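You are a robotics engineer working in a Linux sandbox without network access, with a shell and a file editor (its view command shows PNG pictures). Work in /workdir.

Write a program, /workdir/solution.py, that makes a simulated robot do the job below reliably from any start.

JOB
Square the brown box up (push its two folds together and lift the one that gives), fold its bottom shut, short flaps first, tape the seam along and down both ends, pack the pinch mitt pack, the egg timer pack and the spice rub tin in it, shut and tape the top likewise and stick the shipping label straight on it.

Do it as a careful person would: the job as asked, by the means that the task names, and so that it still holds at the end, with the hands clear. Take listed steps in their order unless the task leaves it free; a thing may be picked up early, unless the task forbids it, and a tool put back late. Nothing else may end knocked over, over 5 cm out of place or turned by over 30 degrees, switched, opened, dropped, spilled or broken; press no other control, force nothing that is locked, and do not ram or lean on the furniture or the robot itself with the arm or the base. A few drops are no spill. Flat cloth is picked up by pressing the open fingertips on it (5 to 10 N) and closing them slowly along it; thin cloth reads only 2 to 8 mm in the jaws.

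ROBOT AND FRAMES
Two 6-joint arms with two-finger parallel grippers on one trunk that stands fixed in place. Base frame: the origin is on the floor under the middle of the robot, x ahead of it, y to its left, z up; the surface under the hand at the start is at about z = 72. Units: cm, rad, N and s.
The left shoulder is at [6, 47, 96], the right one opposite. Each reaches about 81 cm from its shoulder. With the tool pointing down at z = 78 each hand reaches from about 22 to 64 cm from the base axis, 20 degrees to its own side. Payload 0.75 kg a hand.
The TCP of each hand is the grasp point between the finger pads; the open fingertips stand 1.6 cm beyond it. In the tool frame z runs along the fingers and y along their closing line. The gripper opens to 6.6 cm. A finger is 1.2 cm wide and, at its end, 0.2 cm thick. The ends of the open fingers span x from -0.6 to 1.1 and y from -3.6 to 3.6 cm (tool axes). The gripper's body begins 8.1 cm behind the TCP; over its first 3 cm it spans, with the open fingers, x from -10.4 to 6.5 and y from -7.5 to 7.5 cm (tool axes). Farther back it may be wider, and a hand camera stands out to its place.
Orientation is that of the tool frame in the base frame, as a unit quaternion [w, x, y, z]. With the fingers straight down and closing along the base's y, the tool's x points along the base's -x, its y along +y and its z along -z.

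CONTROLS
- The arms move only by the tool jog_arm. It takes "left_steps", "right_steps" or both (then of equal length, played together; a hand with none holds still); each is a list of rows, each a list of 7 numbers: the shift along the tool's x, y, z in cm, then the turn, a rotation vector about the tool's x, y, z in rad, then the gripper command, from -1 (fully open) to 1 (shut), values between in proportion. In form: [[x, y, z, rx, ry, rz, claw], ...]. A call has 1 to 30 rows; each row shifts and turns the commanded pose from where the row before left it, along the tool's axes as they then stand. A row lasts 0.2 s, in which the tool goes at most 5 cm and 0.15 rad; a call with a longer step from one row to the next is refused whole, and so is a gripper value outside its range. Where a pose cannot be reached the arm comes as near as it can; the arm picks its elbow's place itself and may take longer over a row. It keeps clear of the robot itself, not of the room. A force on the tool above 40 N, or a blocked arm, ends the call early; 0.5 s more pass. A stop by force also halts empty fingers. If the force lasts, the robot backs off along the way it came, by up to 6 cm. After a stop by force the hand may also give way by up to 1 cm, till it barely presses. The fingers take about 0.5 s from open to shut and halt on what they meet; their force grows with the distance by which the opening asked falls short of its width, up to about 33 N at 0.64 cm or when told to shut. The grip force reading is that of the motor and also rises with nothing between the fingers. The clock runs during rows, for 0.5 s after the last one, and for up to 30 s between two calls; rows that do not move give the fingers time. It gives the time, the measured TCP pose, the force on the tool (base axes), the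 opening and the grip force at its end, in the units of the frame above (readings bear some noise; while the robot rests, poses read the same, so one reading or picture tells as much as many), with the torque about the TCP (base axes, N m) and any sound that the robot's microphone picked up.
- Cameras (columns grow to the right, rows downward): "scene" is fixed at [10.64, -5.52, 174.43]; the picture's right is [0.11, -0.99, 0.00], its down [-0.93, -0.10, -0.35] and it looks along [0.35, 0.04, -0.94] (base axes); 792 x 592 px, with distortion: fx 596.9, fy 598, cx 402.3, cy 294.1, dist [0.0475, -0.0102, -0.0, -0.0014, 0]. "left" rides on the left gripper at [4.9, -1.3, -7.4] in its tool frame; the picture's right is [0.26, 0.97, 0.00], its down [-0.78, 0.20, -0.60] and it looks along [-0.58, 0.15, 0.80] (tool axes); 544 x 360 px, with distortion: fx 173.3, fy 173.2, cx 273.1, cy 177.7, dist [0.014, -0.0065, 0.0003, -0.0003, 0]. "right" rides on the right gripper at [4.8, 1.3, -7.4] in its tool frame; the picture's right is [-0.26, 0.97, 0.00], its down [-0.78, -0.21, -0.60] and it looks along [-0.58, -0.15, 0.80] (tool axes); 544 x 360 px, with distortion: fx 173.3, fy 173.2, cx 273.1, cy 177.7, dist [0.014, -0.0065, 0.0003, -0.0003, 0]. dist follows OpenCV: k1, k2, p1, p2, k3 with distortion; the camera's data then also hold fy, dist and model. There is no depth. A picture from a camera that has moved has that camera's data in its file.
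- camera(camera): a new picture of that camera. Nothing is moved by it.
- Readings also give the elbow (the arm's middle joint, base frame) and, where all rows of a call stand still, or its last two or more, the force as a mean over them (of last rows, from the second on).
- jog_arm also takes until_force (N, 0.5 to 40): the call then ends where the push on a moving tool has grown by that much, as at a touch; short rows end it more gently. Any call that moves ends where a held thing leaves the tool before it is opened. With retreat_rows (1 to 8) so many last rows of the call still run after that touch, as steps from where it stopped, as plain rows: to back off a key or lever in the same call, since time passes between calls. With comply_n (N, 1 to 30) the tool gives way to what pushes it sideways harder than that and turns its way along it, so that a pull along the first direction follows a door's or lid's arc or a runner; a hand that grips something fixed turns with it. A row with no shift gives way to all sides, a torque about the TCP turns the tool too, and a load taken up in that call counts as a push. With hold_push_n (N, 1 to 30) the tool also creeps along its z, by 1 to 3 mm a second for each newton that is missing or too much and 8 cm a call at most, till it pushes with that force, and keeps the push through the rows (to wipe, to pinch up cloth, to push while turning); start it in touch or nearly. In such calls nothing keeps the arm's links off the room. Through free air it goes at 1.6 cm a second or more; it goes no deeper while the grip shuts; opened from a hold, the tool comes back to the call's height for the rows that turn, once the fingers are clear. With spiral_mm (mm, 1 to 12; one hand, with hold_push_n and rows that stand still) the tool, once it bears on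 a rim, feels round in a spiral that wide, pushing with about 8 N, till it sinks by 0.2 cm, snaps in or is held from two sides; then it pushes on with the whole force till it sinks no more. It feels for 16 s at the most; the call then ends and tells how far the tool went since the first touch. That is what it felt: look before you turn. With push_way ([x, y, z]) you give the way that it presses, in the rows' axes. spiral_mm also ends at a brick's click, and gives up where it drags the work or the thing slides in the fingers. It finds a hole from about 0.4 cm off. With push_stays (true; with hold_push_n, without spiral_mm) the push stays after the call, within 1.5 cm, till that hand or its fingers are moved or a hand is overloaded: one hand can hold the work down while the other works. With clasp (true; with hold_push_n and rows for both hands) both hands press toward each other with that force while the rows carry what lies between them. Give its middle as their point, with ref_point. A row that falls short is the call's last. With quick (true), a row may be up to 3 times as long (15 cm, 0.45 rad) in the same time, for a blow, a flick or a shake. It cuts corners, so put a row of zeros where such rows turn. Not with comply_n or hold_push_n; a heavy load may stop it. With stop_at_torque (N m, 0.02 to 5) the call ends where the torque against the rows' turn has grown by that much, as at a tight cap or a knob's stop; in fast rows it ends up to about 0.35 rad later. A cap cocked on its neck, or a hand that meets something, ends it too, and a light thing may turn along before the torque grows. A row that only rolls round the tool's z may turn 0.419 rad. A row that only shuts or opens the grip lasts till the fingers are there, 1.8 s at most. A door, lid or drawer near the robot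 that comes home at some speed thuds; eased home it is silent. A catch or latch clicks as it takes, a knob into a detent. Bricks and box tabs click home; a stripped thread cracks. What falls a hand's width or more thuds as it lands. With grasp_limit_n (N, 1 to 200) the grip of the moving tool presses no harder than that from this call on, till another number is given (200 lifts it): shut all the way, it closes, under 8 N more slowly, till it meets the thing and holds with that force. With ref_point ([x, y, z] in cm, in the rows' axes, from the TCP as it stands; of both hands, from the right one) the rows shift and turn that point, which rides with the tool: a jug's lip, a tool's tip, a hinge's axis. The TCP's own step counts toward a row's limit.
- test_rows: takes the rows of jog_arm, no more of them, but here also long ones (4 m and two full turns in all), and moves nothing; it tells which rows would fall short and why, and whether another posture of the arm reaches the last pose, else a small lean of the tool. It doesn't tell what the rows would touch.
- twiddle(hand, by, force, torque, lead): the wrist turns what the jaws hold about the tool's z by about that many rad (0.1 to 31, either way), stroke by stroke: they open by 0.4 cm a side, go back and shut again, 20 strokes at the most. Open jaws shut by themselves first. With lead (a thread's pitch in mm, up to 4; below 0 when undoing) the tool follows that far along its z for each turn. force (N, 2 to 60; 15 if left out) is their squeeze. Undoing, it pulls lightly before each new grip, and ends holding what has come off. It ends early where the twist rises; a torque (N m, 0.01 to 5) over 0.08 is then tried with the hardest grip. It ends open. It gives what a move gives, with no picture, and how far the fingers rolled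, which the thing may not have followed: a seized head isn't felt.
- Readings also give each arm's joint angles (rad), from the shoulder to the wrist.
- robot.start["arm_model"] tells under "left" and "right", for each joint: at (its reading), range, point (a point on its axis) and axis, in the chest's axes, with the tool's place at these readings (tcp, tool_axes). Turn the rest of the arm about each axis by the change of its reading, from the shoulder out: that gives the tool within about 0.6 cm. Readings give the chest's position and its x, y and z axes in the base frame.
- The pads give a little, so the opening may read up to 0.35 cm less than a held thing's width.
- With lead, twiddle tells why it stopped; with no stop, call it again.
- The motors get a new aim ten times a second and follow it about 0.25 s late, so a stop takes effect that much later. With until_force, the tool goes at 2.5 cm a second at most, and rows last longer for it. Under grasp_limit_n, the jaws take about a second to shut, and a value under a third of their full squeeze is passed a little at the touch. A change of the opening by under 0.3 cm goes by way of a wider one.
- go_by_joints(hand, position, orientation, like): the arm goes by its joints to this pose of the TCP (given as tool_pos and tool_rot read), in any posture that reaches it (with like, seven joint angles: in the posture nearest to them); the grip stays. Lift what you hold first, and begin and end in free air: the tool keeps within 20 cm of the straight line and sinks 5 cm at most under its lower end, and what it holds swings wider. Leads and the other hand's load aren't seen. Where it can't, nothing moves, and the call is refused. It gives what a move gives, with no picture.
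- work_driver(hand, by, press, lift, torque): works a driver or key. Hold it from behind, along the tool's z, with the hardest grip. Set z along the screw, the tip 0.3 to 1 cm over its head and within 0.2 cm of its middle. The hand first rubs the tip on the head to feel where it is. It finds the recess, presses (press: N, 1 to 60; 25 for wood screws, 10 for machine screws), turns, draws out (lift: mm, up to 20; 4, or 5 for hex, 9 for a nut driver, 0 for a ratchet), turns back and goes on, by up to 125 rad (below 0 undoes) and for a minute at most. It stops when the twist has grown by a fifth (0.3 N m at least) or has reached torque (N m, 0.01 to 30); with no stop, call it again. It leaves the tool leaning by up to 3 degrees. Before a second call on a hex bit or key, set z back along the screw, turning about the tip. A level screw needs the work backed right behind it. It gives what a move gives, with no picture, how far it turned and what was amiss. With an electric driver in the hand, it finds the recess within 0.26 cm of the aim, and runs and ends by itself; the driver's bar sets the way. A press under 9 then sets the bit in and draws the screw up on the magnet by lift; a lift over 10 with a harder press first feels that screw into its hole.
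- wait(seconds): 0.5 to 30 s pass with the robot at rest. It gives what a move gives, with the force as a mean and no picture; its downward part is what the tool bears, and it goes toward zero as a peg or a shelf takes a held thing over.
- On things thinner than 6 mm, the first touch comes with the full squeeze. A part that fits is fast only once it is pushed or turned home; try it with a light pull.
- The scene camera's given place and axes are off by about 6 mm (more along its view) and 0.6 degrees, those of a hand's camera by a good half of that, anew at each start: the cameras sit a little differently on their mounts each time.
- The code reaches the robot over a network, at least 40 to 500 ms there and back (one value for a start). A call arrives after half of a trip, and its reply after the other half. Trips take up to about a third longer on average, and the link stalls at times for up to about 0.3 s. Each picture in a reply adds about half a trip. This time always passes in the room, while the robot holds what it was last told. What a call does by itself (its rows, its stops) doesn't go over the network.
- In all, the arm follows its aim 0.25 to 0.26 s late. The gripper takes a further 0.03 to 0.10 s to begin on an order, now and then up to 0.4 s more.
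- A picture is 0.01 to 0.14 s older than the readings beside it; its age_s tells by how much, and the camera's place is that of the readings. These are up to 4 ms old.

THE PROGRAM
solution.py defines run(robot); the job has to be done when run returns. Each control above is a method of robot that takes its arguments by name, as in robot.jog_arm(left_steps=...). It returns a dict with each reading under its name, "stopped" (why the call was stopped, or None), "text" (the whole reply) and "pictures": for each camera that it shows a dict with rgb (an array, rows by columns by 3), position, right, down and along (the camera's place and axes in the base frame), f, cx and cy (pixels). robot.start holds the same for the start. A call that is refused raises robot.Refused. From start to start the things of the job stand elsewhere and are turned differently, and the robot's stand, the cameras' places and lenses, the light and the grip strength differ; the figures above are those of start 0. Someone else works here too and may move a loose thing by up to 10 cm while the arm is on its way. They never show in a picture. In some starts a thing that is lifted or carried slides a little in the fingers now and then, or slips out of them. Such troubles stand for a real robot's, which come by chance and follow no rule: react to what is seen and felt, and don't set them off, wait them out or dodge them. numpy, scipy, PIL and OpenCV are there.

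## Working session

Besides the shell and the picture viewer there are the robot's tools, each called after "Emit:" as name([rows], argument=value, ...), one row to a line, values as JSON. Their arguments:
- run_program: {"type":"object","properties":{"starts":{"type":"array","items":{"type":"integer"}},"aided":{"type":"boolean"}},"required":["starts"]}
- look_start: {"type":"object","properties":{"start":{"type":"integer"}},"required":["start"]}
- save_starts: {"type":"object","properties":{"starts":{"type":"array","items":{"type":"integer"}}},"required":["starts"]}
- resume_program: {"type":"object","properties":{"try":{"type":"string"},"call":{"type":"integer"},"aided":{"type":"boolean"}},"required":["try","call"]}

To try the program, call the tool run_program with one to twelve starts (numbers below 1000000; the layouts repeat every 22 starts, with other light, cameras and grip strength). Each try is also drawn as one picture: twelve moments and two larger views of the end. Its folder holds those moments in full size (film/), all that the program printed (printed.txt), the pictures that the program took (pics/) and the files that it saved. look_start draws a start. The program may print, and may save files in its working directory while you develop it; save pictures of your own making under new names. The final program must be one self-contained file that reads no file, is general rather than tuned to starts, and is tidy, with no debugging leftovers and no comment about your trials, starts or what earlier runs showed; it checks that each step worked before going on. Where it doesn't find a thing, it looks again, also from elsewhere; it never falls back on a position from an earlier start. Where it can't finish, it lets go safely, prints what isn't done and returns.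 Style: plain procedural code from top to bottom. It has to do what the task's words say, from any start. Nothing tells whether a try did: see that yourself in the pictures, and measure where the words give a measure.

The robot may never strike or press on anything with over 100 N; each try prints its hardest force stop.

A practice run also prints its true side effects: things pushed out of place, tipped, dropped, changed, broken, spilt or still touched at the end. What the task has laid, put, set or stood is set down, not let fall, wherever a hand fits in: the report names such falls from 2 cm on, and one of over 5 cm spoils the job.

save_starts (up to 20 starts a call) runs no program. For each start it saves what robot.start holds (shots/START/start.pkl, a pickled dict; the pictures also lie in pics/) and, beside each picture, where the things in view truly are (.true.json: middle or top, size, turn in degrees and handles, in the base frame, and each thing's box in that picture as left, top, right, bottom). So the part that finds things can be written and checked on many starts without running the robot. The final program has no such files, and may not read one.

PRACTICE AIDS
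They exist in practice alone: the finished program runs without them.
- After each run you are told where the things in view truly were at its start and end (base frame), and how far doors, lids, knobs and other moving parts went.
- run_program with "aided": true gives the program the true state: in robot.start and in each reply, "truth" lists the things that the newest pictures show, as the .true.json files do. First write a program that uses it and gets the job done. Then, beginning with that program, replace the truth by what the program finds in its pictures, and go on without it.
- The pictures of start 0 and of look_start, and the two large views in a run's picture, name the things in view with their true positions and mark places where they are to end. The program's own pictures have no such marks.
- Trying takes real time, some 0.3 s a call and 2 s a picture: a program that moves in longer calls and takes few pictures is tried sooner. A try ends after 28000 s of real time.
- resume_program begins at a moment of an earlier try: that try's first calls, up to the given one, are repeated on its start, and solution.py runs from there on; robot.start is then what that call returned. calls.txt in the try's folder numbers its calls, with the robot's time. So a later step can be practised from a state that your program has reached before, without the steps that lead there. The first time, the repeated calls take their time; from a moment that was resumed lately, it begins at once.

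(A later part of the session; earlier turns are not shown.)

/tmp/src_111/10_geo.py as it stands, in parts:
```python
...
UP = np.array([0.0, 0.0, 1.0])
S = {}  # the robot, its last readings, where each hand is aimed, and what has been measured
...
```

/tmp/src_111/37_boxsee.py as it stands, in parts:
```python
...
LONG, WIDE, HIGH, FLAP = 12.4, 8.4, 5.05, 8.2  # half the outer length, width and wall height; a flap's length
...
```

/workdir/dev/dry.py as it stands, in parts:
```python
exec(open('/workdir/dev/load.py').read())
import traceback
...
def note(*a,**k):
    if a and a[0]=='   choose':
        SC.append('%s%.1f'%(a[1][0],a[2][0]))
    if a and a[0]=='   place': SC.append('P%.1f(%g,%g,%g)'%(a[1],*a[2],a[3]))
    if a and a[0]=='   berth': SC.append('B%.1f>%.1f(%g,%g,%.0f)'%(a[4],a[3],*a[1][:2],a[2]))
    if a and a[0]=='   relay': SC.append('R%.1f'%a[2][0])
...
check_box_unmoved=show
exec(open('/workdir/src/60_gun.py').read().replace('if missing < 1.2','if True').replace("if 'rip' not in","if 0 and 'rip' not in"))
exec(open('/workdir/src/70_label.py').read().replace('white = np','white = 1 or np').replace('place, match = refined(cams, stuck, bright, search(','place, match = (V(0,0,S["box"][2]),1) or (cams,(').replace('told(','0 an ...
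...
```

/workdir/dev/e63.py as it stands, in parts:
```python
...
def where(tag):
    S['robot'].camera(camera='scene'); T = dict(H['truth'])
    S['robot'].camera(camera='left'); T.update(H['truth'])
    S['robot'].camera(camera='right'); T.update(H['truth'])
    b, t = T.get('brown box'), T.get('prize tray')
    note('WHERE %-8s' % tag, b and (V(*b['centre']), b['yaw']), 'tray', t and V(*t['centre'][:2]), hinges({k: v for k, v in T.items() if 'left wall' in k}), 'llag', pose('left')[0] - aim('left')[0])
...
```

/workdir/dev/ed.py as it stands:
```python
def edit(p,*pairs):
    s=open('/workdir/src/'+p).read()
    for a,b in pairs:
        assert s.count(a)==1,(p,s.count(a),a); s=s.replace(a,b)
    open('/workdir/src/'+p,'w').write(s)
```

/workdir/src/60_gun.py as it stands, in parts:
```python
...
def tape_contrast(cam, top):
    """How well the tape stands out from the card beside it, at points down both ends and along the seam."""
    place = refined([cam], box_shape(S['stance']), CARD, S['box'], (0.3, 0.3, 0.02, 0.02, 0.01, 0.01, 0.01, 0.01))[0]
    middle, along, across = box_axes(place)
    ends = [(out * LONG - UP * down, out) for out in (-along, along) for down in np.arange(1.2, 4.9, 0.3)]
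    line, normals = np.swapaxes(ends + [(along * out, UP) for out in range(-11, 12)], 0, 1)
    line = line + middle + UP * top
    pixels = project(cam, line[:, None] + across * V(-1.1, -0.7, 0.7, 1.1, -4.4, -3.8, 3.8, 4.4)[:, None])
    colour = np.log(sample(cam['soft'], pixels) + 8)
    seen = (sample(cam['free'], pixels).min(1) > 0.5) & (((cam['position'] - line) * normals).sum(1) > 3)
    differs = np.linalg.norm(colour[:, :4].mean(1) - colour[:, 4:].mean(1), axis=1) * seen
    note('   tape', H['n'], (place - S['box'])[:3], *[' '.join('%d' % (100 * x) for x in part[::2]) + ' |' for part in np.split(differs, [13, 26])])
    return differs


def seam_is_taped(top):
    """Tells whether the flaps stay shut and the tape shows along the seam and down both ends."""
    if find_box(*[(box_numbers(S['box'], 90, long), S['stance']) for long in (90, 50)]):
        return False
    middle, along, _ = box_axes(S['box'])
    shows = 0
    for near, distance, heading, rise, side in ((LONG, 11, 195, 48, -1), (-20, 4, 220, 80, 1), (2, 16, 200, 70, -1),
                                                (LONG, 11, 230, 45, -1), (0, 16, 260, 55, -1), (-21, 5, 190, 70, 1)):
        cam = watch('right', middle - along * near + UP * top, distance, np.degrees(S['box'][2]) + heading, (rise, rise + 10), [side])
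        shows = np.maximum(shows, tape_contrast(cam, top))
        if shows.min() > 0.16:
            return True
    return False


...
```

```bash
cd /workdir && cat src/10_geo.py src/20_move.py
```

```text
import itertools

import cv2
import numpy as np
from scipy.optimize import least_squares
from scipy.spatial.transform import Rotation

HANDS = ('left', 'right')
TABLE = 72.0
UP = np.array([0.0, 0.0, 1.0])
S = {}  # the robot, its last readings, where each hand is aimed, and what has been measured


class Trouble(Exception):
    """A step that could not be done."""


# ---------------------------------------------------------------- geometry

def V(*values):
    return np.array(values, float)


def unit(v):
    v = np.asarray(v, float)
    return v / np.linalg.norm(v)


def cosd(degrees):
    return np.cos(np.radians(degrees))


def sind(degrees):
    return np.sin(np.radians(degrees))


def wrap(angle):
    return (angle + np.pi) % (2 * np.pi) - np.pi


def rot(vector):
    return cv2.Rodrigues(np.asarray(vector, float))[0]


def rotvec(R):
    return Rotation.from_matrix(R).as_rotvec()


def turn(axis, degrees):
    return rot(unit(axis) * np.radians(degrees))


def rz(a):
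    c, s = np.cos(a), np.sin(a)
    return np.array([[c, -s, 0], [s, c, 0], [0, 0, 1]])


def ry(a):
    c, s = np.cos(a), np.sin(a)
    return np.array([[c, 0, s], [0, 1, 0], [-s, 0, c]])


def frame(z, y):
    """Tool axes with the fingers along z, closing as nearly as can be along y."""
    z = unit(z)
    y = unit(y - z * np.dot(y, z))
    return np.column_stack([np.cross(y, z), y, z])


def leaning(toward, degrees):
    """The direction straight down, tilted toward a level direction."""
    return -UP * cosd(degrees) + unit(toward) * sind(degrees)


def at_tip(point, R, y=0.0):
    """The tool pose that puts the fingertips (or the one at this tool y) at a point."""
    return point - R @ V(0.25, y, 1.6), R


def shifted(tool, by):
    return tool[0] + by, tool[1]


# ---------------------------------------------------------------- arm kinematics

SIDE = {'left': -1.0, 'right': 1.0}
UPPER, FORE, HAND, CRANK = 30.59, 30.0, 19.97, 0.1974
Q_LOW = V(-3.0, -1.75, 0.15, -3.0, -1.78, -3.0)
Q_HIGH = V(3.0, 1.18, 3.0, 3.0, 2.14, 3.0)
STIFFNESS = V(60, 280, 320, 80, 300, 9)  # N m per rad


def shoulder(hand):
    return V(6, -47 * SIDE[hand], 96)


def arm_points(hand, q):
    """Elbow, wrist, TCP and tool axes at these joint angles."""
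    s = SIDE[hand]
    waist = rz(s * q[0])
    elbow = shoulder(hand) + waist @ ry(q[1] + CRANK)[:, 2] * UPPER
    forearm = waist @ ry(q[1] + q[2])
    wrist = elbow + forearm[:, 2] * FORE
    R = forearm @ rz(s * q[3]) @ ry(q[4]) @ rz(s * q[5])
    return elbow, wrist, wrist + R[:, 2] * HAND, R


def forward(hand, q):
    return arm_points(hand, q)[2:]


def postures(hand, p, R):
    """Both elbow-up sets of joint angles for a tool pose; none if it is out of reach."""
    s = SIDE[hand]
    w = p - R[:, 2] * HAND - shoulder(hand)
    d = np.linalg.norm(w)
    if not 5 < d < UPPER + FORE - 0.02:
        return []
    heading, lean = np.arctan2(w[1], w[0]), np.arctan2(np.hypot(w[0], w[1]), w[2])
    a = np.arccos((UPPER ** 2 + d * d - FORE ** 2) / (2 * UPPER * d))
    b = np.arccos((FORE ** 2 + d * d - UPPER ** 2) / (2 * FORE * d))
    M = (rz(heading) @ ry(lean + b)).T @ R
    bend = np.arccos(np.clip(M[2, 2], -1, 1))
    u, v = np.arctan2(M[1, 2], M[0, 2]), np.arctan2(M[2, 1], -M[2, 0])
    return [V(s * heading, lean - a - CRANK, a + b + CRANK, s * wrap(u + flip), sign * bend, s * wrap(v + flip))
            for flip, sign in ((0, 1), (np.pi, -1))]


def nearest_posture(hand, p, R, near):
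    found = [near + wrap(q - near) for q in postures(hand, p, R)]
    return min(found, key=lambda q: np.abs(q - near).sum()) if found else None


def allowed(q, margin=0.0):
    return q is not None and bool((q > Q_LOW + margin).all() and (q < Q_HIGH - margin).all())


def true_pose(hand, q, error=None):
    """Where the tool really is at these joint readings. The error: joint offsets, shift, turn, camera mount."""
    error = S['error'][hand] if error is None else error
    p, R = forward(hand, q + error[:6])
    return p + error[6:9], rot(error[9:12]) @ R


def joints_for(hand, tool, near=None):
    """The joint readings that really put the tool at a pose: those next to near, or else all allowed ones."""
    error = S['error'][hand]
    p, R = tool[0] - error[6:9], rot(-error[9:12]) @ tool[1]
    if near is None:
        return [q - error[:6] for q in postures(hand, p, R) if allowed(q - error[:6])]
    q = nearest_posture(hand, p, R, near + error[:6])
    return None if q is None else q - error[:6]


# ---------------------------------------------------------------- motion

def begin(robot):
    S.update({'put back': {}}, robot=robot, reading=robot.start, grip={}, aim={}, sent={}, held={}, weight={}, watcher=None, heard='',
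             drift={hand: np.zeros(6) for hand in HANDS}, bias={hand: np.zeros(6) for hand in HANDS},
             casts={'left': [], 'right': [], 'scene': []},
             error={'left': np.zeros(18), 'right': np.zeros(18), 'scene': np.zeros(6)},
             room={'table': [block((60, 0, TABLE - 10), (200, 300, 20))], 'bench': [block((0, 0, 73), (39, 130, 21))],
                   'leaflet': [block((76, -20, 85), (30, 70, 28))]})
    for hand in HANDS:
        take_stock(hand)
        S['grip'][hand] = 6.6


def read_pose(hand):
    w, x, y, z = S['reading'][hand + '_tool_rot']
    return V(*S['reading'][hand + '_tool_pos']), Rotation.from_quat([x, y, z, w]).as_matrix()


def joints(hand):
    """The measured joint angles, refined by the finer reading of the tool's pose."""
    q = np.delete(S['reading'][hand + '_joint angles'], 2)
    fine = nearest_posture(hand, *read_pose(hand), q)
    return fine if fine is not None and np.abs(fine - q).max() < 0.03 else q


def pose(hand):
    return true_pose(hand, joints(hand))


def aim(hand):
    return true_pose(hand, S['aim'][hand])


def tip(hand, y=0.0):
    p, R = pose(hand)
    return p + R @ V(0.25, y, 1.6)


def gap(hand):
    return S['reading'][hand + '_finger_gap']


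def between(a, b, share):
    return a[0] + (b[0] - a[0]) * share, a[1] @ rot(rotvec(a[1].T @ b[1]) * share)


def follow(hand, tools, q):
    """Joint angles along a run of tool poses, or None where the arm cannot keep to it."""
    path = []
    for tool in tools:
        new = joints_for(hand, tool, q)
        if not allowed(new) or np.abs(new - q).max() > 0.9:
            return None
        path.append(new)
        q = new
    return path


def straight(start, ways, step, twist):
    """Rows along straight lines through each hand's waypoints; the hands pass their waypoints together."""
    rows, last = {hand: [] for hand in ways}, dict(start)
    for i in range(max(len(way) for way in ways.values())):
        goal = {hand: way[min(i, len(way) - 1)] for hand, way in ways.items()}
        n = max(max(np.linalg.norm(goal[h][0] - last[h][0]) / step,
                    np.linalg.norm(rotvec(last[h][1].T @ goal[h][1])) / twist) for h in ways)
        n = max(1, int(np.ceil(n - 1e-6)))
        for hand in ways:
            rows[hand] += [between(last[hand], goal[hand], k / n) for k in range(1, n + 1)]
        last = goal
    return rows


def give(hand, q, point, push):
    """How far the joints give way when a point (in tool axes) pushes with this force."""
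    def place(q):
        p, R = forward(hand, q)
        return p + R @ point

    return V(*[(place(q + 1e-3 * e) - place(q)) @ push for e in np.eye(6)]) * 10 / STIFFNESS


def pressing(hand, tool, point, push):
    """The pose to aim at so that the tool rests at a pose while a point of it pushes with this force."""
    q = joints_for(hand, tool, S['aim'][hand])
    if q is None:
        raise Trouble('a place is out of the %s hand\'s reach' % hand)
    return true_pose(hand, q + give(hand, q, tool[1].T @ (point - tool[0]), push))


def order_for(hand, q, drift):
    """The pose to command so that the soft joints come to rest at q, against their weight and friction."""
    def energy(q):
        elbow, wrist, p = arm_points(hand, q)[:3]
        return (0.43 * elbow[2] + 0.24 * wrist[2] + 0.26 * p[2]) / 30

    sag = V(0, 1, 0.88, 1, 1, 0) * V(*[energy(q) - energy(q + 1e-3 * e) for e in np.eye(6)]) / 1e-3
    friction = V(0.1, 0.14 + 0.62 * abs(sag[1]), 0.38, 0.15, 0.16, 0.12)
    load = give(hand, q, *S['weight'][hand]) if hand in S['weight'] else 0
    return forward(hand, q + S['bias'][hand] + load + np.radians(friction * drift - sag))


def take_stock(hand, push=np.zeros(3)):
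    """Takes the hand to be aimed where it is, while its fingertips push with this force."""
    S['aim'][hand], S['bias'][hand] = joints(hand), give(hand, joints(hand), V(0, 0, 1.6), push)
    S['sent'][hand] = order_for(hand, S['aim'][hand], S['drift'][hand])


def orders_along(hand, path):
    """The poses to command along a joint path, and the way that each joint last moved."""
    orders, last, drift = [], S['aim'][hand], S['drift'][hand]
    for q in path:
        drift = np.clip(drift + (q - last) / 0.002, -1, 1)
        orders.append((order_for(hand, q, drift), drift))
        last = q
    return orders


def play(paths, rest=1, **options):
    """Runs joint paths as rows of jog_arm. Returns why it stopped early, or None."""
    count = max(len(path) for path in paths.values()) + rest
    paths = {hand: list(path) + [path[-1]] * (count - len(path)) for hand, path in paths.items()}
    orders = {hand: orders_along(hand, path) for hand, path in paths.items()}
    plan, last = [], S['sent']
    for i in range(count):
        goal = {hand: orders[hand][i][0] for hand in paths}
        parts = straight(last, {hand: [goal[hand]] for hand in paths}, 4.95, 0.149)
        plan += [(i, dict(zip(parts, part))) for part in zip(*parts.values())]
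        last = goal
    size = int(np.ceil(len(plan) / np.ceil(len(plan) / 30)))
    for first in range(0, len(plan), size):
        part, rows = plan[first:first + size], {}
        lines = {hand: [S['sent'][hand]] + [goal[hand] for _, goal in part] for hand in paths}
        for hand, line in lines.items():
            claw = float(np.clip(1 - S['grip'][hand] / 3.3, -1, 1))
            rows[hand + '_steps'] = [[*map(float, R0.T @ (p - p0)), *map(float, rotvec(R0.T @ R)), claw]
                                     for (p0, R0), (p, R) in zip(line, line[1:])]
        S['reading'] = S['robot'].jog_arm(**rows, **options)
        S['heard'] += ''.join(line for line in S['reading']['text'].splitlines() if line.startswith('heard'))
        stopped = S['reading']['stopped']
        if 'out of reach' in S['reading']['text']:
            stopped = stopped or 'fell short'
        for hand, line in lines.items():
            if stopped:
                S['drift'][hand] = np.zeros(6)
                take_stock(hand)
            else:
                S['sent'][hand], S['drift'][hand] = line[-1], orders[hand][part[-1][0]][1]
                S['aim'][hand] = nearest_posture(hand, *forward(hand, paths[hand][part[-1][0]]), joints(hand))
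        if stopped:
            return stopped
    return None


def move(left=None, right=None, step=3.0, twist=0.12, grips=None, rest=1, **options):
    """Moves one hand or both along straight lines to a tool pose, or through a list of them."""
    S['grip'].update(grips or {})
    ways = {hand: way if isinstance(way, list) else [way]
            for hand, way in (('left', left), ('right', right)) if way is not None}
    for hand in grips or {}:
        ways.setdefault(hand, [aim(hand)])
    rows = straight({hand: aim(hand) for hand in ways}, ways, step, twist)
    paths = {hand: follow(hand, rows[hand], S['aim'][hand]) for hand in ways}
    for hand in ways:
        if paths[hand] is None:
            raise Trouble('the %s hand cannot follow its way' % hand)
    stopped = play(paths, rest, **options)
    if stopped and not options:
        raise Trouble('a move was stopped: %s' % stopped)
    return stopped


def set_grip(hand, opening, rest=3, **options):
    S['grip'][hand] = opening
    return play({hand: [S['aim'][hand]]}, rest, **options)


def joint_line(hand, start, goal):
    """Evenly spaced joint angles from start to goal, no row longer than jog_arm takes."""
    fine = [forward(hand, start + (goal - start) * k / 12) for k in range(13)]
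    need = max(max(np.linalg.norm(b[0] - a[0]) / 4.2, np.linalg.norm(rotvec(a[1].T @ b[1])) / 0.135)
               for a, b in zip(fine, fine[1:]))
    n = int(max(12 * need, np.abs(goal - start).max() / 0.2)) + 1
    return [start + (goal - start) * k / n for k in range(1, n + 1)]


def run_joints(hand, path):
    """Runs one hand's joint path; a stretch where the wrist is nearly straight is left to go_by_joints."""
    bends = np.abs([q[4] for q in path])
    straight_wrist = np.flatnonzero(bends < 0.3)
    if not len(straight_wrist):
        return play({hand: path})
    first = straight_wrist[0]
    last = min([i for i in range(first, len(path)) if bends[i] >= 0.3] + [len(path) - 1])
    stopped = play({hand: path[:first] or [S['aim'][hand]]}, rest=0)
    if stopped:
        return stopped
    (p, R), drift = orders_along(hand, path[first:last + 1])[-1]
    S['reading'] = S['robot'].go_by_joints(hand=hand, position=p.tolist(), like=np.insert(path[last], 2, 0).tolist(),
                                           orientation=np.roll(Rotation.from_matrix(R).as_quat(), 1).tolist())
    S['aim'][hand], S['sent'][hand], S['drift'][hand] = path[last], (p, R), drift
    if S['reading']['stopped']:
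        take_stock(hand)
        return S['reading']['stopped']
    return run_joints(hand, path[last + 1:]) if path[last + 1:] else None


def settle(*hands, within=0.2, tries=2):
    """Takes up what is left of the lag of hands that touch nothing."""
    goals = {hand: aim(hand) for hand in hands}
    for _ in range(tries):
        off = [hand for hand, (p, R) in goals.items()
               if np.linalg.norm(p - pose(hand)[0]) > within or np.linalg.norm(rotvec(R @ pose(hand)[1].T)) > 0.015]
        for hand in off:
            take_stock(hand)
        if not off:
            return
        move(**{hand: goals[hand] for hand in off}, step=1.5)


def bear_up(*hands, gain=0.8, reach=3.3):
    """Commands each hand farther on by what its load has held it back, up to a reach that limits the force."""
    for hand in hands:
        q = S['aim'][hand]
        bias = S['bias'][hand] + gain * (q - joints(hand))
        arm = np.linalg.norm((aim(hand)[0] - shoulder(hand))[:2])
        most = V(reach / arm, 0.0, 0.0, 0.02, 0.0, 0.02)
        S['bias'][hand] = np.clip(bias, -most, most)


def relax(*hands):
    for hand in hands:
        S['bias'][hand] = np.zeros(6)


def forget_load(hand):
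    for record in ('held', 'weight', 'put back'):
        S[record].pop(hand, None)


def check_grip(hand, what, least, most):
    if not least < gap(hand) < most:
        raise Trouble('the %s is not properly in the %s hand' % (what, hand))


def touch(hand, by, newtons=6.0, step=0.4):
    """Shifts a hand slowly until it meets something. Tells whether it did."""
    return move(**{hand: shifted(aim(hand), by)}, step=step, until_force=newtons) is not None
```

```bash
cd /workdir && cat > /tmp/e.py <<'EOF'
import sys; sys.path.insert(0,'/workdir/dev'); from ed import edit
edit('60_gun.py',
("""    \"\"\"How well the tape stands out from the card beside it, at points down both ends and along the seam.\"\"\"
""","""    \"\"\"How well the tape stands out from the card at points down both ends and along the seam; NaN where hidden.\"\"\"
"""),
("""    ends = [(out * LONG - UP * down, out) for out in (-along, along) for down in np.arange(1.2, 4.9, 0.3)]
""","""    ends = [(out * LONG - UP * down, out) for out, most in ((-along, 4.9), (along, 3.7)) for down in np.arange(1.2, most, 0.3)]
"""),
("""    differs = np.linalg.norm(colour[:, :4].mean(1) - colour[:, 4:].mean(1), axis=1) * seen
    note('   tape', H['n'], (place - S['box'])[:3], *[' '.join('%d' % (100 * x) for x in part[::2]) + ' |' for part in np.split(differs, [13, 26])])
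    return differs
""","""    differs = np.linalg.norm(colour[:, :4].mean(1) - colour[:, 4:].mean(1), axis=1)
    note('   tape', H['n'], (place - S['box'])[:3], *[' '.join('%d' % (100 * x) for x in part[::2]) + ' |' for part in np.split(differs * seen, [13, 22])])
    return np.where(seen, differs, np.nan)
"""),
("""    shows = 0
    for near, distance, heading, rise, side in ((LONG, 11, 195, 48, -1), (-20, 4, 220, 80, 1), (2, 16, 200, 70, -1),
                                                (LONG, 11, 230, 45, -1), (0, 16, 260, 55, -1), (-21, 5, 190, 70, 1)):
""","""    shows = np.nan
    for near, distance, heading, rise, side in ((LONG, 11, 195, 48, -1), (0, 16, 260, 55, -1), (2, 16, 200, 70, -1),
                                                (-21, 5, 190, 70, 1), (-21, 5, 178, 65, 1), (LONG, 11, 230, 45, -1)):
"""),
("""        shows = np.maximum(shows, tape_contrast(cam, top))
        if shows.min() > 0.16:
            return True
    return False
""","""        shows = np.fmax(shows, tape_contrast(cam, top))
        if (shows > 0.16).all():
            break
    return (shows > 0.16).mean() > 0.75 and np.nanmin(shows) > 0.16
"""))
EOF
python3 /tmp/e.py && cat dev/dryall && time dev/dryall 2>&1 | tail -30 | cut -c1-220
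```

```text
#!/bin/bash
cd /workdir; export OMP_NUM_THREADS=1 OPENBLAS_NUM_THREADS=1
timeout 550 python3 dev/t51.py 0 1 2 3 4 5 6 7 8 9 10 > /tmp/a.txt 2>&1 &  timeout 550 python3 dev/t51.py 11 12 13 14 15 16 17 18 19 20 21 > /tmp/b.txt 2>&1; wait; cat /tmp/a.txt /tmp/b.txt | sed -E 's/ \| [0-9]+:P(1\.[0-9]|0\.[89])\([^)]*\)//g; s/ \| 1[0-2]:R0\.[5-9]//g' | cut -c1-420
0 16s 2:B0.1>0.9(42,-10,-96)
1 21s 3:P1.0(38,-10,-88)
2 21s 3:P1.0(38,-13,-88)
3 19s 2:B0.8>1.0(42,-10,-78)
4 19s 2:B0.8>1.0(36,-9,-90)
5 19s 2:B-0.1>1.0(38,-7,-90)
6 19s 2:B0.8>1.0(40,-7,-90)
7 23s 2:B-0.9>0.9(34,-7,-90) B0.5>0.9(34,-7,-90)
8 18s 2:B0.4>1.0(42,-10,-96)
9 27s 2:B0.4>1.0(38,-17,-90)
10 22s 2:B-0.2>0.9(34,-16,-90)
11 17s 3:P1.0(38,-10,-88)
12 19s 2:B0.3>1.0(44,-9,-90)
13 20s 2:B-0.5>1.0(44,-12,-96) R0.3
14 21s 2:B-2.4>1.0(40,-18,-78) | 11:R0.4
15 21s 2:B-0.3>1.0(40,-17,-84) l0.5 R0.4
16 17s 3:P1.0(38,-15,-88)
17 19s 2:B-0.3>0.9(36,-15,-90) R0.5
18 19s 2:B-0.2>0.6(40,-9,-90) R0.4
19 17s 3:P1.0(38,-14,-88)
20 31s 2:B-1.1>0.6(34,-21,-90) B-4.8>0.7(34,-21,-90) l0.3 | 3:P0.7(35,-20,-82) r0.5 | 8:P0.7(37,-20,6) l0.4 R0.2 | 11:R0.3 R0.3 | 13:P0.6(35,-20,-82) r0.5
21 18s 2:B-1.9>0.9(38,-18,-90) l0.3
real	3m45.971s
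user	6m44.639s
sys	0m0.328s
```

```bash
cd /workdir && sed -n 1,278p src/60_gun.py
```

```text
# ---------------------------------------------------------------- the tape gun
# A grip is the tool's pose in the gun's axes.

GUN_TO_TOOL = frame(-UP, V(0, 1, 0))
SHALLOW, DEEP = at_tip(V(-5.5, -1.7, -2.45), GUN_TO_TOOL), (V(-5.8, -1.7, -3.9), GUN_TO_TOOL)
GUN = np.vstack([circle(ROLLER, 1.2)[::2] + UP * w for w in (-2.9, 2.6)] + [circle(ROLL, 5.5) + UP * w for w in (-2.5, 2.5)]
                + [[(u, v, w) for v in (-2.8, -0.6) for u, w in ((-4, -2.9), (-15.3, -1.5), (-15.3, 1.5))]])


def gun_tool(roller, G, grip):
    """The tool pose that puts the held gun's roller at a point, with the gun's axes G."""
    return roller + G @ (grip[0] - ROLLER), G @ grip[1]


def carry_gun(grip):
    S['gun grip'] = grip
    S['held']['right'] = (GUN - grip[0]) @ grip[1]
    S['weight']['right'] = (V(3, -0.5, 0) - grip[0]) @ grip[1], UP * 4.0


def upright(heading, lean):
    """The gun's axes when it stands on its roller and leans toward a level heading (rad), the way it is drawn."""
    way = rz(heading)[:, 0]
    u, w = -UP * cosd(lean) - way * sind(lean), np.cross(UP, way)
    return np.column_stack([u, np.cross(w, u), w])


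def roll_over(place, grip):
    """Tool poses that come down to the lying gun, roll it up with its head resting on the table, and lift it upright.

    Also returns the joint angles to begin from.
    """
    G0, foot = standing(place)
    p = foot + G0 @ ((grip[0] + V(0, 0.2, 0)) * V(1, 1, 0))
    solid = np.vstack([GUN - grip[0], (hand_points('right', 1.5) + V(0, 0, 0.45)) @ grip[1].T])

    def way(swing):
        tools = []
        for angle in range(0, 91, 10):
            heading = place[2] + np.radians(swing) * angle / 90
            G = rz(heading) @ turn((1, 0, 0), angle) @ turn((0, 0, 1), -np.interp(angle, (45, 90), (0, 20)))
            tools.append((p - UP * (solid @ G.T)[:, 2].min() - G0[:, 1] * 3 * angle / 90, G @ grip[1]))
        lifted = tools[-1][0] + UP * 17 + G0[:, 0] * 6, upright(heading + np.pi, 20) @ grip[1]
        return from_above(tools[0], 7) + tools[1:] + [lifted, shifted(lifted, V(-2, 8, 8))]

    swing, q = choose('right', way, (0, -12, 12, -24, 24, -36, 36, -48, -60), ['gun', 'table'], 1.5)
    return way(swing), q


def take_gun():
    """Grips the gun's handle where it lies and rolls it upright."""
    def above(place):
        note_gun(place)
        return roll_over(place, SHALLOW)[1], 5.0

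    seen = look_for('tape gun', 'right', find_gun, S['gun'], 12, distance=24)
    place = hover_over('tape gun', 'right', above, find_gun, seen)
    if not S['goes'] and np.hypot(*(place - S['gun place'])[:2]) > 4:
        S['gun place'] = place
    way = roll_over(place, SHALLOW)[0][1:]
    move(right=shifted(way[0], UP * 3), step=1.5)
    settle('right')
    check_unmoved('tape gun', gun_shape, RED, place, ['right'], -1)
    move(right=way[0], step=1)
    settle('right')
    set_grip('right', 0)
    show('gun', ['right'])
    check_grip('right', 'tape gun', 1.2, 2.8)
    del S['room']['gun']
    move(right=way[1:-2], step=1, twist=0.08)
    carry_gun(SHALLOW)
    S['put back']['right'] = lay_gun
    move(right=way[-2:], step=1.5, twist=0.1)
    check_grip('right', 'tape gun', 1.2, 2.8)


def deepen_grip():
    """The left hand holds the gun while the right takes it deeper in its fingers, where it cannot twist."""
    G, roller = upright(np.pi, 10), V(36, -10, 99)
    travel('right', gun_tool(roller, G, S['gun grip']))
    settle('right')
    grasp = roller + G @ (V(-12.1, -1.7, 0) - ROLLER), frame(G[:, 2], -G[:, 1])
    shallow, deep = gun_tool(roller, G, SHALLOW), gun_tool(roller, G, DEEP)
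    travel('left', shifted(grasp, -G[:, 2] * 8), 5.0)
    settle('left')
    state('before handover', 'left')
    check_grip('right', 'tape gun', 1.2, 2.8)
    move(left=grasp, step=1.2)
    set_grip('left', 0)
    show('both')
    check_grip('left', 'tape gun', 1.2, 2.8)
    del S['weight']['right']
    set_grip('right', 3.6)
    move(right=[shifted(shallow, -G[:, 0] * 0.7), shifted(deep, -G[:, 0] * 0.3), deep], step=0.5, rest=2, until_force=40)
    show('in')
    went_in = np.linalg.norm(pose('right')[0] - deep[0]) < 0.9
    if not went_in:
        move(right=shallow, step=0.5, until_force=40)
    set_grip('right', 0)
    carry_gun(DEEP if went_in else SHALLOW)
    set_grip('left', 5)
    move(left=shifted(grasp, -G[:, 2] * 12), step=2)
    show('deep')
    check_grip('right', 'tape gun', 0.7, 2.4 * went_in)


def lay_gun():
    """Lays the gun down on its side where it belongs."""
    way = roll_over(S['gun place'], S['gun grip'])[0][:0:-1]
    travel('right', ease('right', way)[1])
    move(right=[way[1], shifted(way[2], UP * 3)], step=1.5, twist=0.1)
    touch('right', -UP * 2.5, 22, 0.5)
    heights = np.linspace(aim('right')[0][2] - way[2][0][2] - 0.2, 0.3, len(way) - 4)
    note('   gun down', heights[0])
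    move(right=[shifted(tool, UP * height) for tool, height in zip(way[3:-1], heights)] + way[-1:], step=1, twist=0.08)
    show('laid', ['right'])
    forget_load('right')
    set_grip('right', 2.6)
    set_grip('right', 5)
    move(right=shifted(way[-1], UP * 9), step=1.5)
    note_gun(S['gun place'])
    note_gun(look_for('tape gun', 'right', find_gun, S['gun'], 12, distance=24))


def fetch_gun():
    """Finds the gun wherever it has come to lie, and slides it back to its place by the handle, stroke by stroke."""
    def way(style):
        share, lean, side = style
        stands = [standing(S['gun'] + by * share * k / 8) for k in range(9)]
        spot = V(-7 + min(lean, 0) / 8, -1.7, 0.9)
        tools = [at_tip(foot + G @ spot, frame(leaning(G[:, 0], lean), G[:, 1] * side)) for G, foot in stands]
        return [shifted(tools[0], UP * 9), *tools, shifted(tools[-1], UP * 9)]

    for _ in range(5):
        note_gun(look_for('tape gun', 'right', find_gun, S['gun'], 22, 180, distance=30))
        note_gun(look_for('tape gun', 'right', find_gun, S['gun'], 8))
        by = np.r_[(S['gun place'] - S['gun'])[:2], wrap(S['gun place'][2] - S['gun'][2])]
        if np.hypot(*by[:2]) < 4 and abs(by[2]) < np.radians(20):
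            return
        styles = list(itertools.product((1, 0.6, 0.3), (0, 15, -15, 30, -30), (1, -1)))
        style, q = choose('right', way, styles, ['gun', 'table'], 5.5)
        tools = way(style)
        travel('right', q, 5.5)
        settle('right')
        move(right=tools[1], step=1)
        set_grip('right', 0)
        check_grip('right', 'tape gun', 1.2, 3)
        move(right=tools[2:-1], step=1, twist=0.08)
        set_grip('right', 5.5)
        move(right=tools[-1], step=1.5)
    raise Trouble('the tape gun is not back in its place')


# ---------------------------------------------------------------- taping
# A stop of the roller is how much nearer than the box's middle it is, how far above the top, and the gun's lean.

END_LEANS = {'upside down': 55, 'upright': 52}  # they keep the blade off the near end, and the hand off the bench


def roller_pose(place, top, near, height, lean):
    middle, along, _ = box_axes(place)
    return middle - along * near + UP * (top + height), upright(place[2] + np.pi, lean)


def taping_ease(place, top):
    """How easily the right arm draws the gun over a box at this place, and from which joint angles."""
    stops = ((-4, 9, 15), (-15.5, 4, 17), (-15.7, -4.8, 17), (-12.3, 1.6, 17), (11.5, 1.2, 30),
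             (13.6, -1.5, 55), (13.6, -5.5, END_LEANS[S['stance']]), (17, -5, 30), (18, 5, 20))
    poses, blocks = [roller_pose(place, top, *stop) for stop in stops], room(['box', 'gun', 'table'])
    score, q = ease('right', [gun_tool(*one, DEEP) for one in poses], blocks, 1.5)
    return min(score, 0.4 + clearance(np.vstack([roller + (GUN - ROLLER) @ G.T for roller, G in poses]), blocks) / 3), q


def taping_place(rim):
    def ease_at(place):
        return min(fold_ease(place, rim, False), taping_ease(place, rim)[0] + 0.3)

    return best_place(V(39.5, -14, np.radians(3)), (38.5, 39.5, 40.5), np.arange(-20, -10, 1.5), (0, 3, 6), ease_at)


def pinning_ways(place, top):
    """Two ways for the open left hand: down astride the near part of the seam, and from there over to the left flap."""
    middle, along, across = box_axes(place)

    def ways(style):
        first, second, dip = style

        def tool(near, left, height, angle, lean=50):
            back = -along * cosd(angle) + across * sind(angle)
            return at_tip(middle - along * near + across * left + UP * (top + height), frame(leaning(-back, lean), np.cross(back, UP)))

        return ([tool(6, 0, height, first) for height in (8, 2.5, 0)],
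                [tool(6, 0, 4, first), tool(6, 9, 4, first, dip), tool(3, 11, 4, 60, dip),
                 tool(0, 5.8, 3, second), tool(0, 5.8, 0, second)])

    styles = [(first, second, dip) for dip in (30, 50) for second in (90, 100, 80) for first in (25, 18, 33)]
    style, q = choose('left', lambda style: sum(ways(style), []), styles, ['box'], 6.6)
    return (q, *ways(style))


def press_down(hand, tool, newtons):
    """Presses the fingertips down with a force, on a surface that is about where this pose has them."""
    for _ in range(2):
        move(**{hand: pressing(hand, tool, tool[0] + tool[1][:, 2] * 1.6, -UP * newtons)}, step=0.5, rest=2)
        lower = tool[0][2] - pose(hand)[0][2]
        note('     press', hand, round(-lower, 2), force(hand).round())
        if lower < 0.25:
            return
        tool = shifted(tool, -UP * min(lower, 1))


def line_gun_up(top):
    """Holds the gun over the seam, and measures with the left camera how it sits in the hand."""
    travel('right', taping_ease(S['box'], top)[1])
    settle('right')
    p, R = pose('right')

    def placed(slip):
        G = R @ DEEP[1].T @ rot(slip[3:])
        return G, p - G @ (DEEP[0] - slip[[0, 2, 1]])

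    def shape(slip):
        stand = placed(slip)
        return joined(outline([(TAPE_ROLL, *stand), (TAPE_END, *stand)]), outline([(HANDLE, *stand)], [(TAPE_ROLL, *stand)]))

    G, middle = placed(np.zeros(6))
    cams = [watch('left', middle + G @ V(6, -2, 0), 19, np.degrees(S['box'][2]) + heading, (15, 30, 0)) for heading in (175, 150)]
    slip, match = refined(cams, shape, lambda cam: np.maximum(ORANGE(cam), RED(cam)), np.zeros(6), (1, 1, 0.3, 0.02, 0.08, 0.02), 1.5)
    G, middle = placed(slip)
    note('   gun slip', slip[:3], np.degrees(slip[3:]), round(match, 2), 'ERR', 'red tape gun' in H['truth'] and (middle - H['truth']['red tape gun']['centre']) @ G)
    if match < 0.35:
        raise Trouble('the tape gun does not sit in the hand as it should')
    carry_gun(((p - middle) @ G, G.T @ R))


def draw_tape(place, top):
    """Draws the tape up the far end, along the seam and down the near end, and cuts it there."""
    middle, along, across = box_axes(place)
    off = np.zeros(2)  # how much nearer and higher than expected the roller meets the box
    start = -4.1 if S['stance'] == 'upright' else -4.8  # on the upright box, just above the end of the bottom's tape

    def roller_at(near, height, lean, toward=0.0, upward=0.0):
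        point, G = roller_pose(place, top, near + off[0], height + off[1], lean)
        return pressing('right', gun_tool(point, G, S['gun grip']), point, -along * toward + UP * upward)

    def roller():
        p, R = pose('right')
        return p + R @ S['gun grip'][1].T @ (ROLLER - S['gun grip'][0])

    def nearness():
        return (middle - roller()) @ along

    def twist():
        return V(*S['reading']['right_wrist_torque']) @ across

    def draw(*stops, step=0.5, rest=1):
        """Returns how far above the top the roller has got."""
        move(right=[roller_at(*stop) for stop in stops], step=step, twist=0.06, rest=rest)
        note(str(V(*stops[-1])), '[%d] roller a %.2f z %.2f y %.2f' % (H['n'], (middle - roller()) @ along, roller()[2] - TABLE - top, (roller() - middle) @ across), 'F', force('right').round(), 'T %.2f' % twist(), gap('right'), off)
        return roller()[2] - TABLE - top - off[1]

    def press_on_wall(*stop):
        """The twist on the wrist tells how hard the roller presses; where it pries the fingers apart, that has to do."""
        free, shut, lever, inward = twist(), gap('right'), (pose('right')[0] - roller())[2] / 100, np.sign(stop[3])
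        for _ in range(4):
            draw(stop, rest=3)
            missing = (stop[3] + (twist() - free) / lever) * inward
            note('     missing %.1f' % missing)
            if missing < 1.2 or gap('right') > shut + 0.11:
                return
            if (nearness() - stop[0]) * inward > 2.2:
                break
            off[0] += inward * missing / 2.6
        raise Trouble('the box slides away from the tape gun')

    draw((-13, 8, 17), (-15.5, 4, 17), (-15.7, 1, 17), step=2)
```

```bash
cd /workdir && python3 dev/build.py && wc solution.py && cp solution.py dev/final_113.py && rm -rf dev/src_113 && cp -r src dev/src_113
```

```text
long lines 0 lines 2524
  2524  15642 113997 solution.py
```

Emit:
run_program(starts=[374,376,377,378,380,383,385,387,389,390,391,394])

```text
start 374: the program ran to its end; ended at 1593 s after 664 calls; force stops 0; side effects: none; picture: runs/113_start374/film.png
truly, at the start (base frame, cm): brown box middle [42.2, -10.6, 72.2], turned -104.0 degrees; pinch mitt pack middle [43.0, 27.9, 74.4], turned 145.0 degrees; brown box inside top [37.9, -9.4, 80.3], turned -104.0 degrees; egg timer pack middle [38.3, 20.2, 74.2], turned 148.0 degrees; spice rub tin middle [33.5, 12.4, 74.4], turned 148.0 degrees; shipping label middle [68.7, 14.6, 79.5], turned -86.0 degrees; brown box back wall middle [38.2, -26.0, 73.1], turned to 178.0 degrees (shut 90.0, open 0.0); brown box left wall middle [43.2, -6.7, 72.8], turned to 2.0 degrees (shut 90.0, open 0.0); prize tray middle [38.3, 20.2, 72.4], turned 148.0 degrees; brown box front bottom flap middle [33.3, -8.3, 72.2], turned to -0.0 degrees (shut 90.0, open 0.0); brown box back bottom flap middle [29.3, -23.7, 73.1], turned to 0.0 degrees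 (shut 90.0, open 0.0); brown box left bottom flap middle [34.7, -4.5, 72.8], turned to 0.0 degrees (shut 90.0, open 0.0); brown box front top flap middle [51.0, -12.8, 72.2], turned to 0.0 degrees (shut 90.0, open 0.0); brown box back top flap middle [47.0, -28.3, 73.1], turned to 0.0 degrees (shut 90.0, open 0.0); brown box right wall middle [37.2, -29.9, 72.5], turned to 2.0 degrees (shut 90.0, open 0.0); brown box left top flap middle [51.7, -8.9, 72.8], turned to 0.0 degrees (shut 90.0, open 0.0)
truly, at the end (base frame, cm): brown box middle [40.4, -6.1, 77.2], turned 5.0 degrees; shipping label middle [40.8, -10.0, 82.5], turned -85.0 degrees; brown box back top flap middle [41.5, -18.4, 82.3], turned to 90.0 degrees (shut 90.0, open 0.0); brown box left top flap middle [33.0, -15.0, 81.9], turned to 90.0 degrees (shut 90.0, open 0.0); brown box back wall middle [41.9, -22.4, 77.2], turned to 90.1 degrees (shut 90.0, open 0.0); brown box left wall middle [29.0, -15.4, 77.2], turned to 89.9 degrees (shut 90.0, open 0.0); brown box front top flap middle [40.7, -10.2, 82.3], turned to 90.3 degrees (shut 90.0, open 0.0); red tape gun middle [42.4, -45.1, 74.9], turned -11.0 degrees; brown box right top flap middle [49.2, -13.6, 81.9], turned to 90.0 degrees (shut 90.0, open 0.0); prize tray middle [38.3, 20.2, 72.4], turned 148.0 degrees; brown box back bottom flap middle [41.5, -18.4, 72.2], turned to 90.0 degrees (shut 90.0, open 0.0); brown box right wall middle [53.3, -13.2, 77.2], turned to 89.9 degrees (shut 90.0, open 0.0)
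truly, parts that move: brown box back wall turns from 90 (shut) to 0 (open) degrees: 178 at the start, 45 to 178 on the way, 90.1 at the end; brown box left wall turns from 90 (shut) to 0 (open) degrees: 2 at the start, 2 to 135 on the way, 89.9 at the end; brown box front bottom flap turns from 90 (shut) to 0 (open) degrees: -0 at the start, -0.4 to 90.3 on the way, 90 at the end; brown box back bottom flap turns from 90 (shut) to 0 (open) degrees: 0 at the start, -9.3 to 90.3 on the way, 90 at the end; brown box left bottom flap turns from 90 (shut) to 0 (open) degrees: 0 at the start, 0 to 135.6 on the way, 89.7 at the end; brown box front top flap turns from 90 (shut) to 0 (open) degrees: 0 at the start, -0.8 to 90.3 on the way, 90.3 at the end; brown box back top flap turns from 90 (shut) to 0 (open) degrees: 0 at the start, -1.6 to 90.3 on the way, 90 at the end; brown box right wall turns from 90 (shut) to 0 (open) degrees: 2 at the start, 2 to 135 on the way, 89.9 at the end
Trouble: the egg timer pack has been moved
The box is packed, taped and labelled.

start 376: the program ran to its end; ended at 1678 s after 765 calls; force stops 0; side effects: none; picture: runs/113_start376/film.png
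truly, at the start (base frame, cm): brown box middle [42.2, -13.0, 72.2], turned -94.0 degrees; pinch mitt pack middle [35.6, 18.2, 74.4], turned -26.0 degrees; brown box inside top [37.7, -12.7, 80.3], turned -94.0 degrees; egg timer pack middle [39.0, 26.5, 74.2], turned -22.0 degrees; spice rub tin middle [42.5, 35.0, 74.4], turned -22.0 degrees; shipping label middle [63.4, 14.7, 79.5], turned -59.0 degrees; brown box left bottom flap middle [33.7, -8.4, 72.8], turned to 0.0 degrees (shut 90.0, open 0.0); brown box front bottom flap middle [33.0, -12.4, 72.2], turned to 0.0 degrees (shut 90.0, open 0.0); brown box left wall middle [42.4, -9.0, 72.8], turned to 2.0 degrees (shut 90.0, open 0.0); prize tray middle [39.0, 26.5, 72.4], turned -22.0 degrees; brown box back bottom flap middle [32.0, -28.3, 73.1], turned to 0.0 degrees (shut 90.0, open 0.0); brown box left top flap middle [51.2, -9.6, 72.8], turned to 0.0 degrees (shut 90.0, open 0.0); brown box front top flap middle [51.3, -13.6, 72.2], turned to 0.0 degrees (shut 90.0, open 0.0); brown box back wall middle [41.1, -28.9, 73.1], turned to 178.0 degrees (shut 90.0, open 0.0); label feeder middle [65.6, 16.0, 75.7], turned -59.0 degrees; brown box back top flap middle [50.2, -29.5, 73.1], turned to 0.0 degrees (shut 90.0, open 0.0)
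truly, at the end (base frame, cm): brown box middle [42.4, -6.1, 77.2], turned 3.0 degrees; shipping label middle [42.5, -10.3, 82.5], turned -87.0 degrees; brown box left top flap middle [34.7, -14.6, 81.9], turned to 90.0 degrees (shut 90.0, open 0.0); brown box back top flap middle [43.0, -18.4, 82.3], turned to 89.9 degrees (shut 90.0, open 0.0); brown box back wall middle [43.2, -22.5, 77.2], turned to 90.1 degrees (shut 90.0, open 0.0); brown box left wall middle [30.6, -14.8, 77.2], turned to 89.9 degrees (shut 90.0, open 0.0); prize tray middle [39.0, 26.5, 72.4], turned -22.0 degrees; brown box front top flap middle [42.6, -10.2, 82.3], turned to 90.3 degrees (shut 90.0, open 0.0); brown box right top flap middle [50.9, -13.9, 81.9], turned to 90.0 degrees (shut 90.0, open 0.0); red tape gun middle [40.0, -53.9, 74.9], turned 25.0 degrees; brown box right wall middle [55.0, -13.7, 77.2], turned to 89.9 degrees (shut 90.0, open 0.0)
truly, parts that move: brown box left bottom flap turns from 90 (shut) to 0 (open) degrees: 0 at the start, 0 to 136.1 on the way, 89.7 at the end; brown box front bottom flap turns from 90 (shut) to 0 (open) degrees: 0 at the start, 0 to 90.3 on the way, 90 at the end; brown box left wall turns from 90 (shut) to 0 (open) degrees: 2 at the start, 2 to 135 on the way, 89.9 at the end; brown box back bottom flap turns from 90 (shut) to 0 (open) degrees: 0 at the start, -8.4 to 90.3 on the way, 90 at the end; brown box left top flap turns from 90 (shut) to 0 (open) degrees: 0 at the start, 0 to 136.1 on the way, 90 at the end; brown box front top flap turns from 90 (shut) to 0 (open) degrees: 0 at the start, 0 to 90.3 on the way, 90.3 at the end; brown box back wall turns from 90 (shut) to 0 (open) degrees: 178 at the start, 45 to 178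 on the way, 90.1 at the end; brown box back top flap turns from 90 (shut) to 0 (open) degrees: 0 at the start, -1.1 to 90.3 on the way, 89.9 at the end
Trouble: the tape has not stuck all the way
The box is packed, taped and labelled.

start 377: the program ran to its end; ended at 1616 s after 711 calls; force stops 0; side effects: none; picture: runs/113_start377/film.png
truly, at the start (base frame, cm): brown box middle [39.9, -10.9, 72.2], turned -73.0 degrees; pinch mitt pack middle [47.4, 15.0, 74.4], turned 37.0 degrees; brown box inside top [35.6, -12.2, 80.3], turned -73.0 degrees; egg timer pack middle [41.5, 21.8, 74.2], turned 41.0 degrees; spice rub tin middle [35.5, 28.8, 74.4], turned 41.0 degrees; shipping label middle [66.6, 18.3, 79.5], turned -83.0 degrees; prize tray middle [41.5, 21.8, 72.4], turned 41.0 degrees; brown box left bottom flap middle [30.3, -9.6, 72.8], turned to 0.0 degrees (shut 90.0, open 0.0); brown box left wall middle [38.7, -7.0, 72.8], turned to 2.0 degrees (shut 90.0, open 0.0); brown box front bottom flap middle [31.1, -13.6, 72.2], turned to 0.0 degrees (shut 90.0, open 0.0); brown box left top flap middle [47.0, -4.4, 72.8], turned to 0.0 degrees (shut 90.0, open 0.0); label feeder middle [69.2, 18.6, 75.7], turned -83.0 degrees; brown box front top flap middle [48.6, -8.1, 72.2], turned to 0.0 degrees (shut 90.0, open 0.0); brown box back bottom flap middle [35.9, -28.8, 73.1], turned to 0.0 degrees (shut 90.0, open 0.0); brown box back wall middle [44.6, -26.1, 73.1], turned to 178.0 degrees (shut 90.0, open 0.0); brown box right bottom flap middle [37.5, -32.6, 72.5], turned to -0.0 degrees (shut 90.0, open 0.0)
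truly, at the end (base frame, cm): brown box middle [41.0, -5.7, 77.2], turned 1.0 degrees; shipping label middle [41.1, -9.4, 82.5], turned -88.0 degrees; brown box back top flap middle [41.4, -18.0, 82.3], turned to 89.9 degrees (shut 90.0, open 0.0); brown box left top flap middle [33.1, -14.1, 81.9], turned to 90.0 degrees (shut 90.0, open 0.0); brown box back wall middle [41.5, -22.1, 77.2], turned to 90.3 degrees (shut 90.0, open 0.0); brown box left wall middle [29.1, -14.2, 77.2], turned to 89.7 degrees (shut 90.0, open 0.0); brown box front top flap middle [41.1, -9.8, 82.3], turned to 90.3 degrees (shut 90.0, open 0.0); prize tray middle [41.5, 21.8, 72.4], turned 41.0 degrees; red tape gun middle [42.9, -49.3, 74.9], turned -8.0 degrees; brown box back bottom flap middle [41.4, -18.0, 72.2], turned to 90.0 degrees (shut 90.0, open 0.0)
truly, parts that move: brown box left bottom flap turns from 90 (shut) to 0 (open) degrees: 0 at the start, 0 to 136.7 on the way, 89.7 at the end; brown box left wall turns from 90 (shut) to 0 (open) degrees: 2 at the start, 2 to 135 on the way, 89.7 at the end; brown box front bottom flap turns from 90 (shut) to 0 (open) degrees: 0 at the start, 0 to 90.3 on the way, 90 at the end; brown box left top flap turns from 90 (shut) to 0 (open) degrees: 0 at the start, 0 to 136.3 on the way, 90 at the end; brown box front top flap turns from 90 (shut) to 0 (open) degrees: 0 at the start, -1.1 to 90.3 on the way, 90.3 at the end; brown box back bottom flap turns from 90 (shut) to 0 (open) degrees: 0 at the start, -8.6 to 90.3 on the way, 90 at the end; brown box back wall turns from 90 (shut) to 0 (open) degrees: 178 at the start, 45 to 178 on the way, 90.3 at the end; brown box right bottom flap turns from 90 (shut) to 0 (open) degrees: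 -0 at the start, -0 to 136.2 on the way, 89.7 at the end
Trouble: the egg timer pack does not show between the fingers
The box is packed, taped and labelled.

start 378: the program ran to its end; ended at 1546 s after 663 calls; force stops 0; side effects: none; picture: runs/113_start378/film.png
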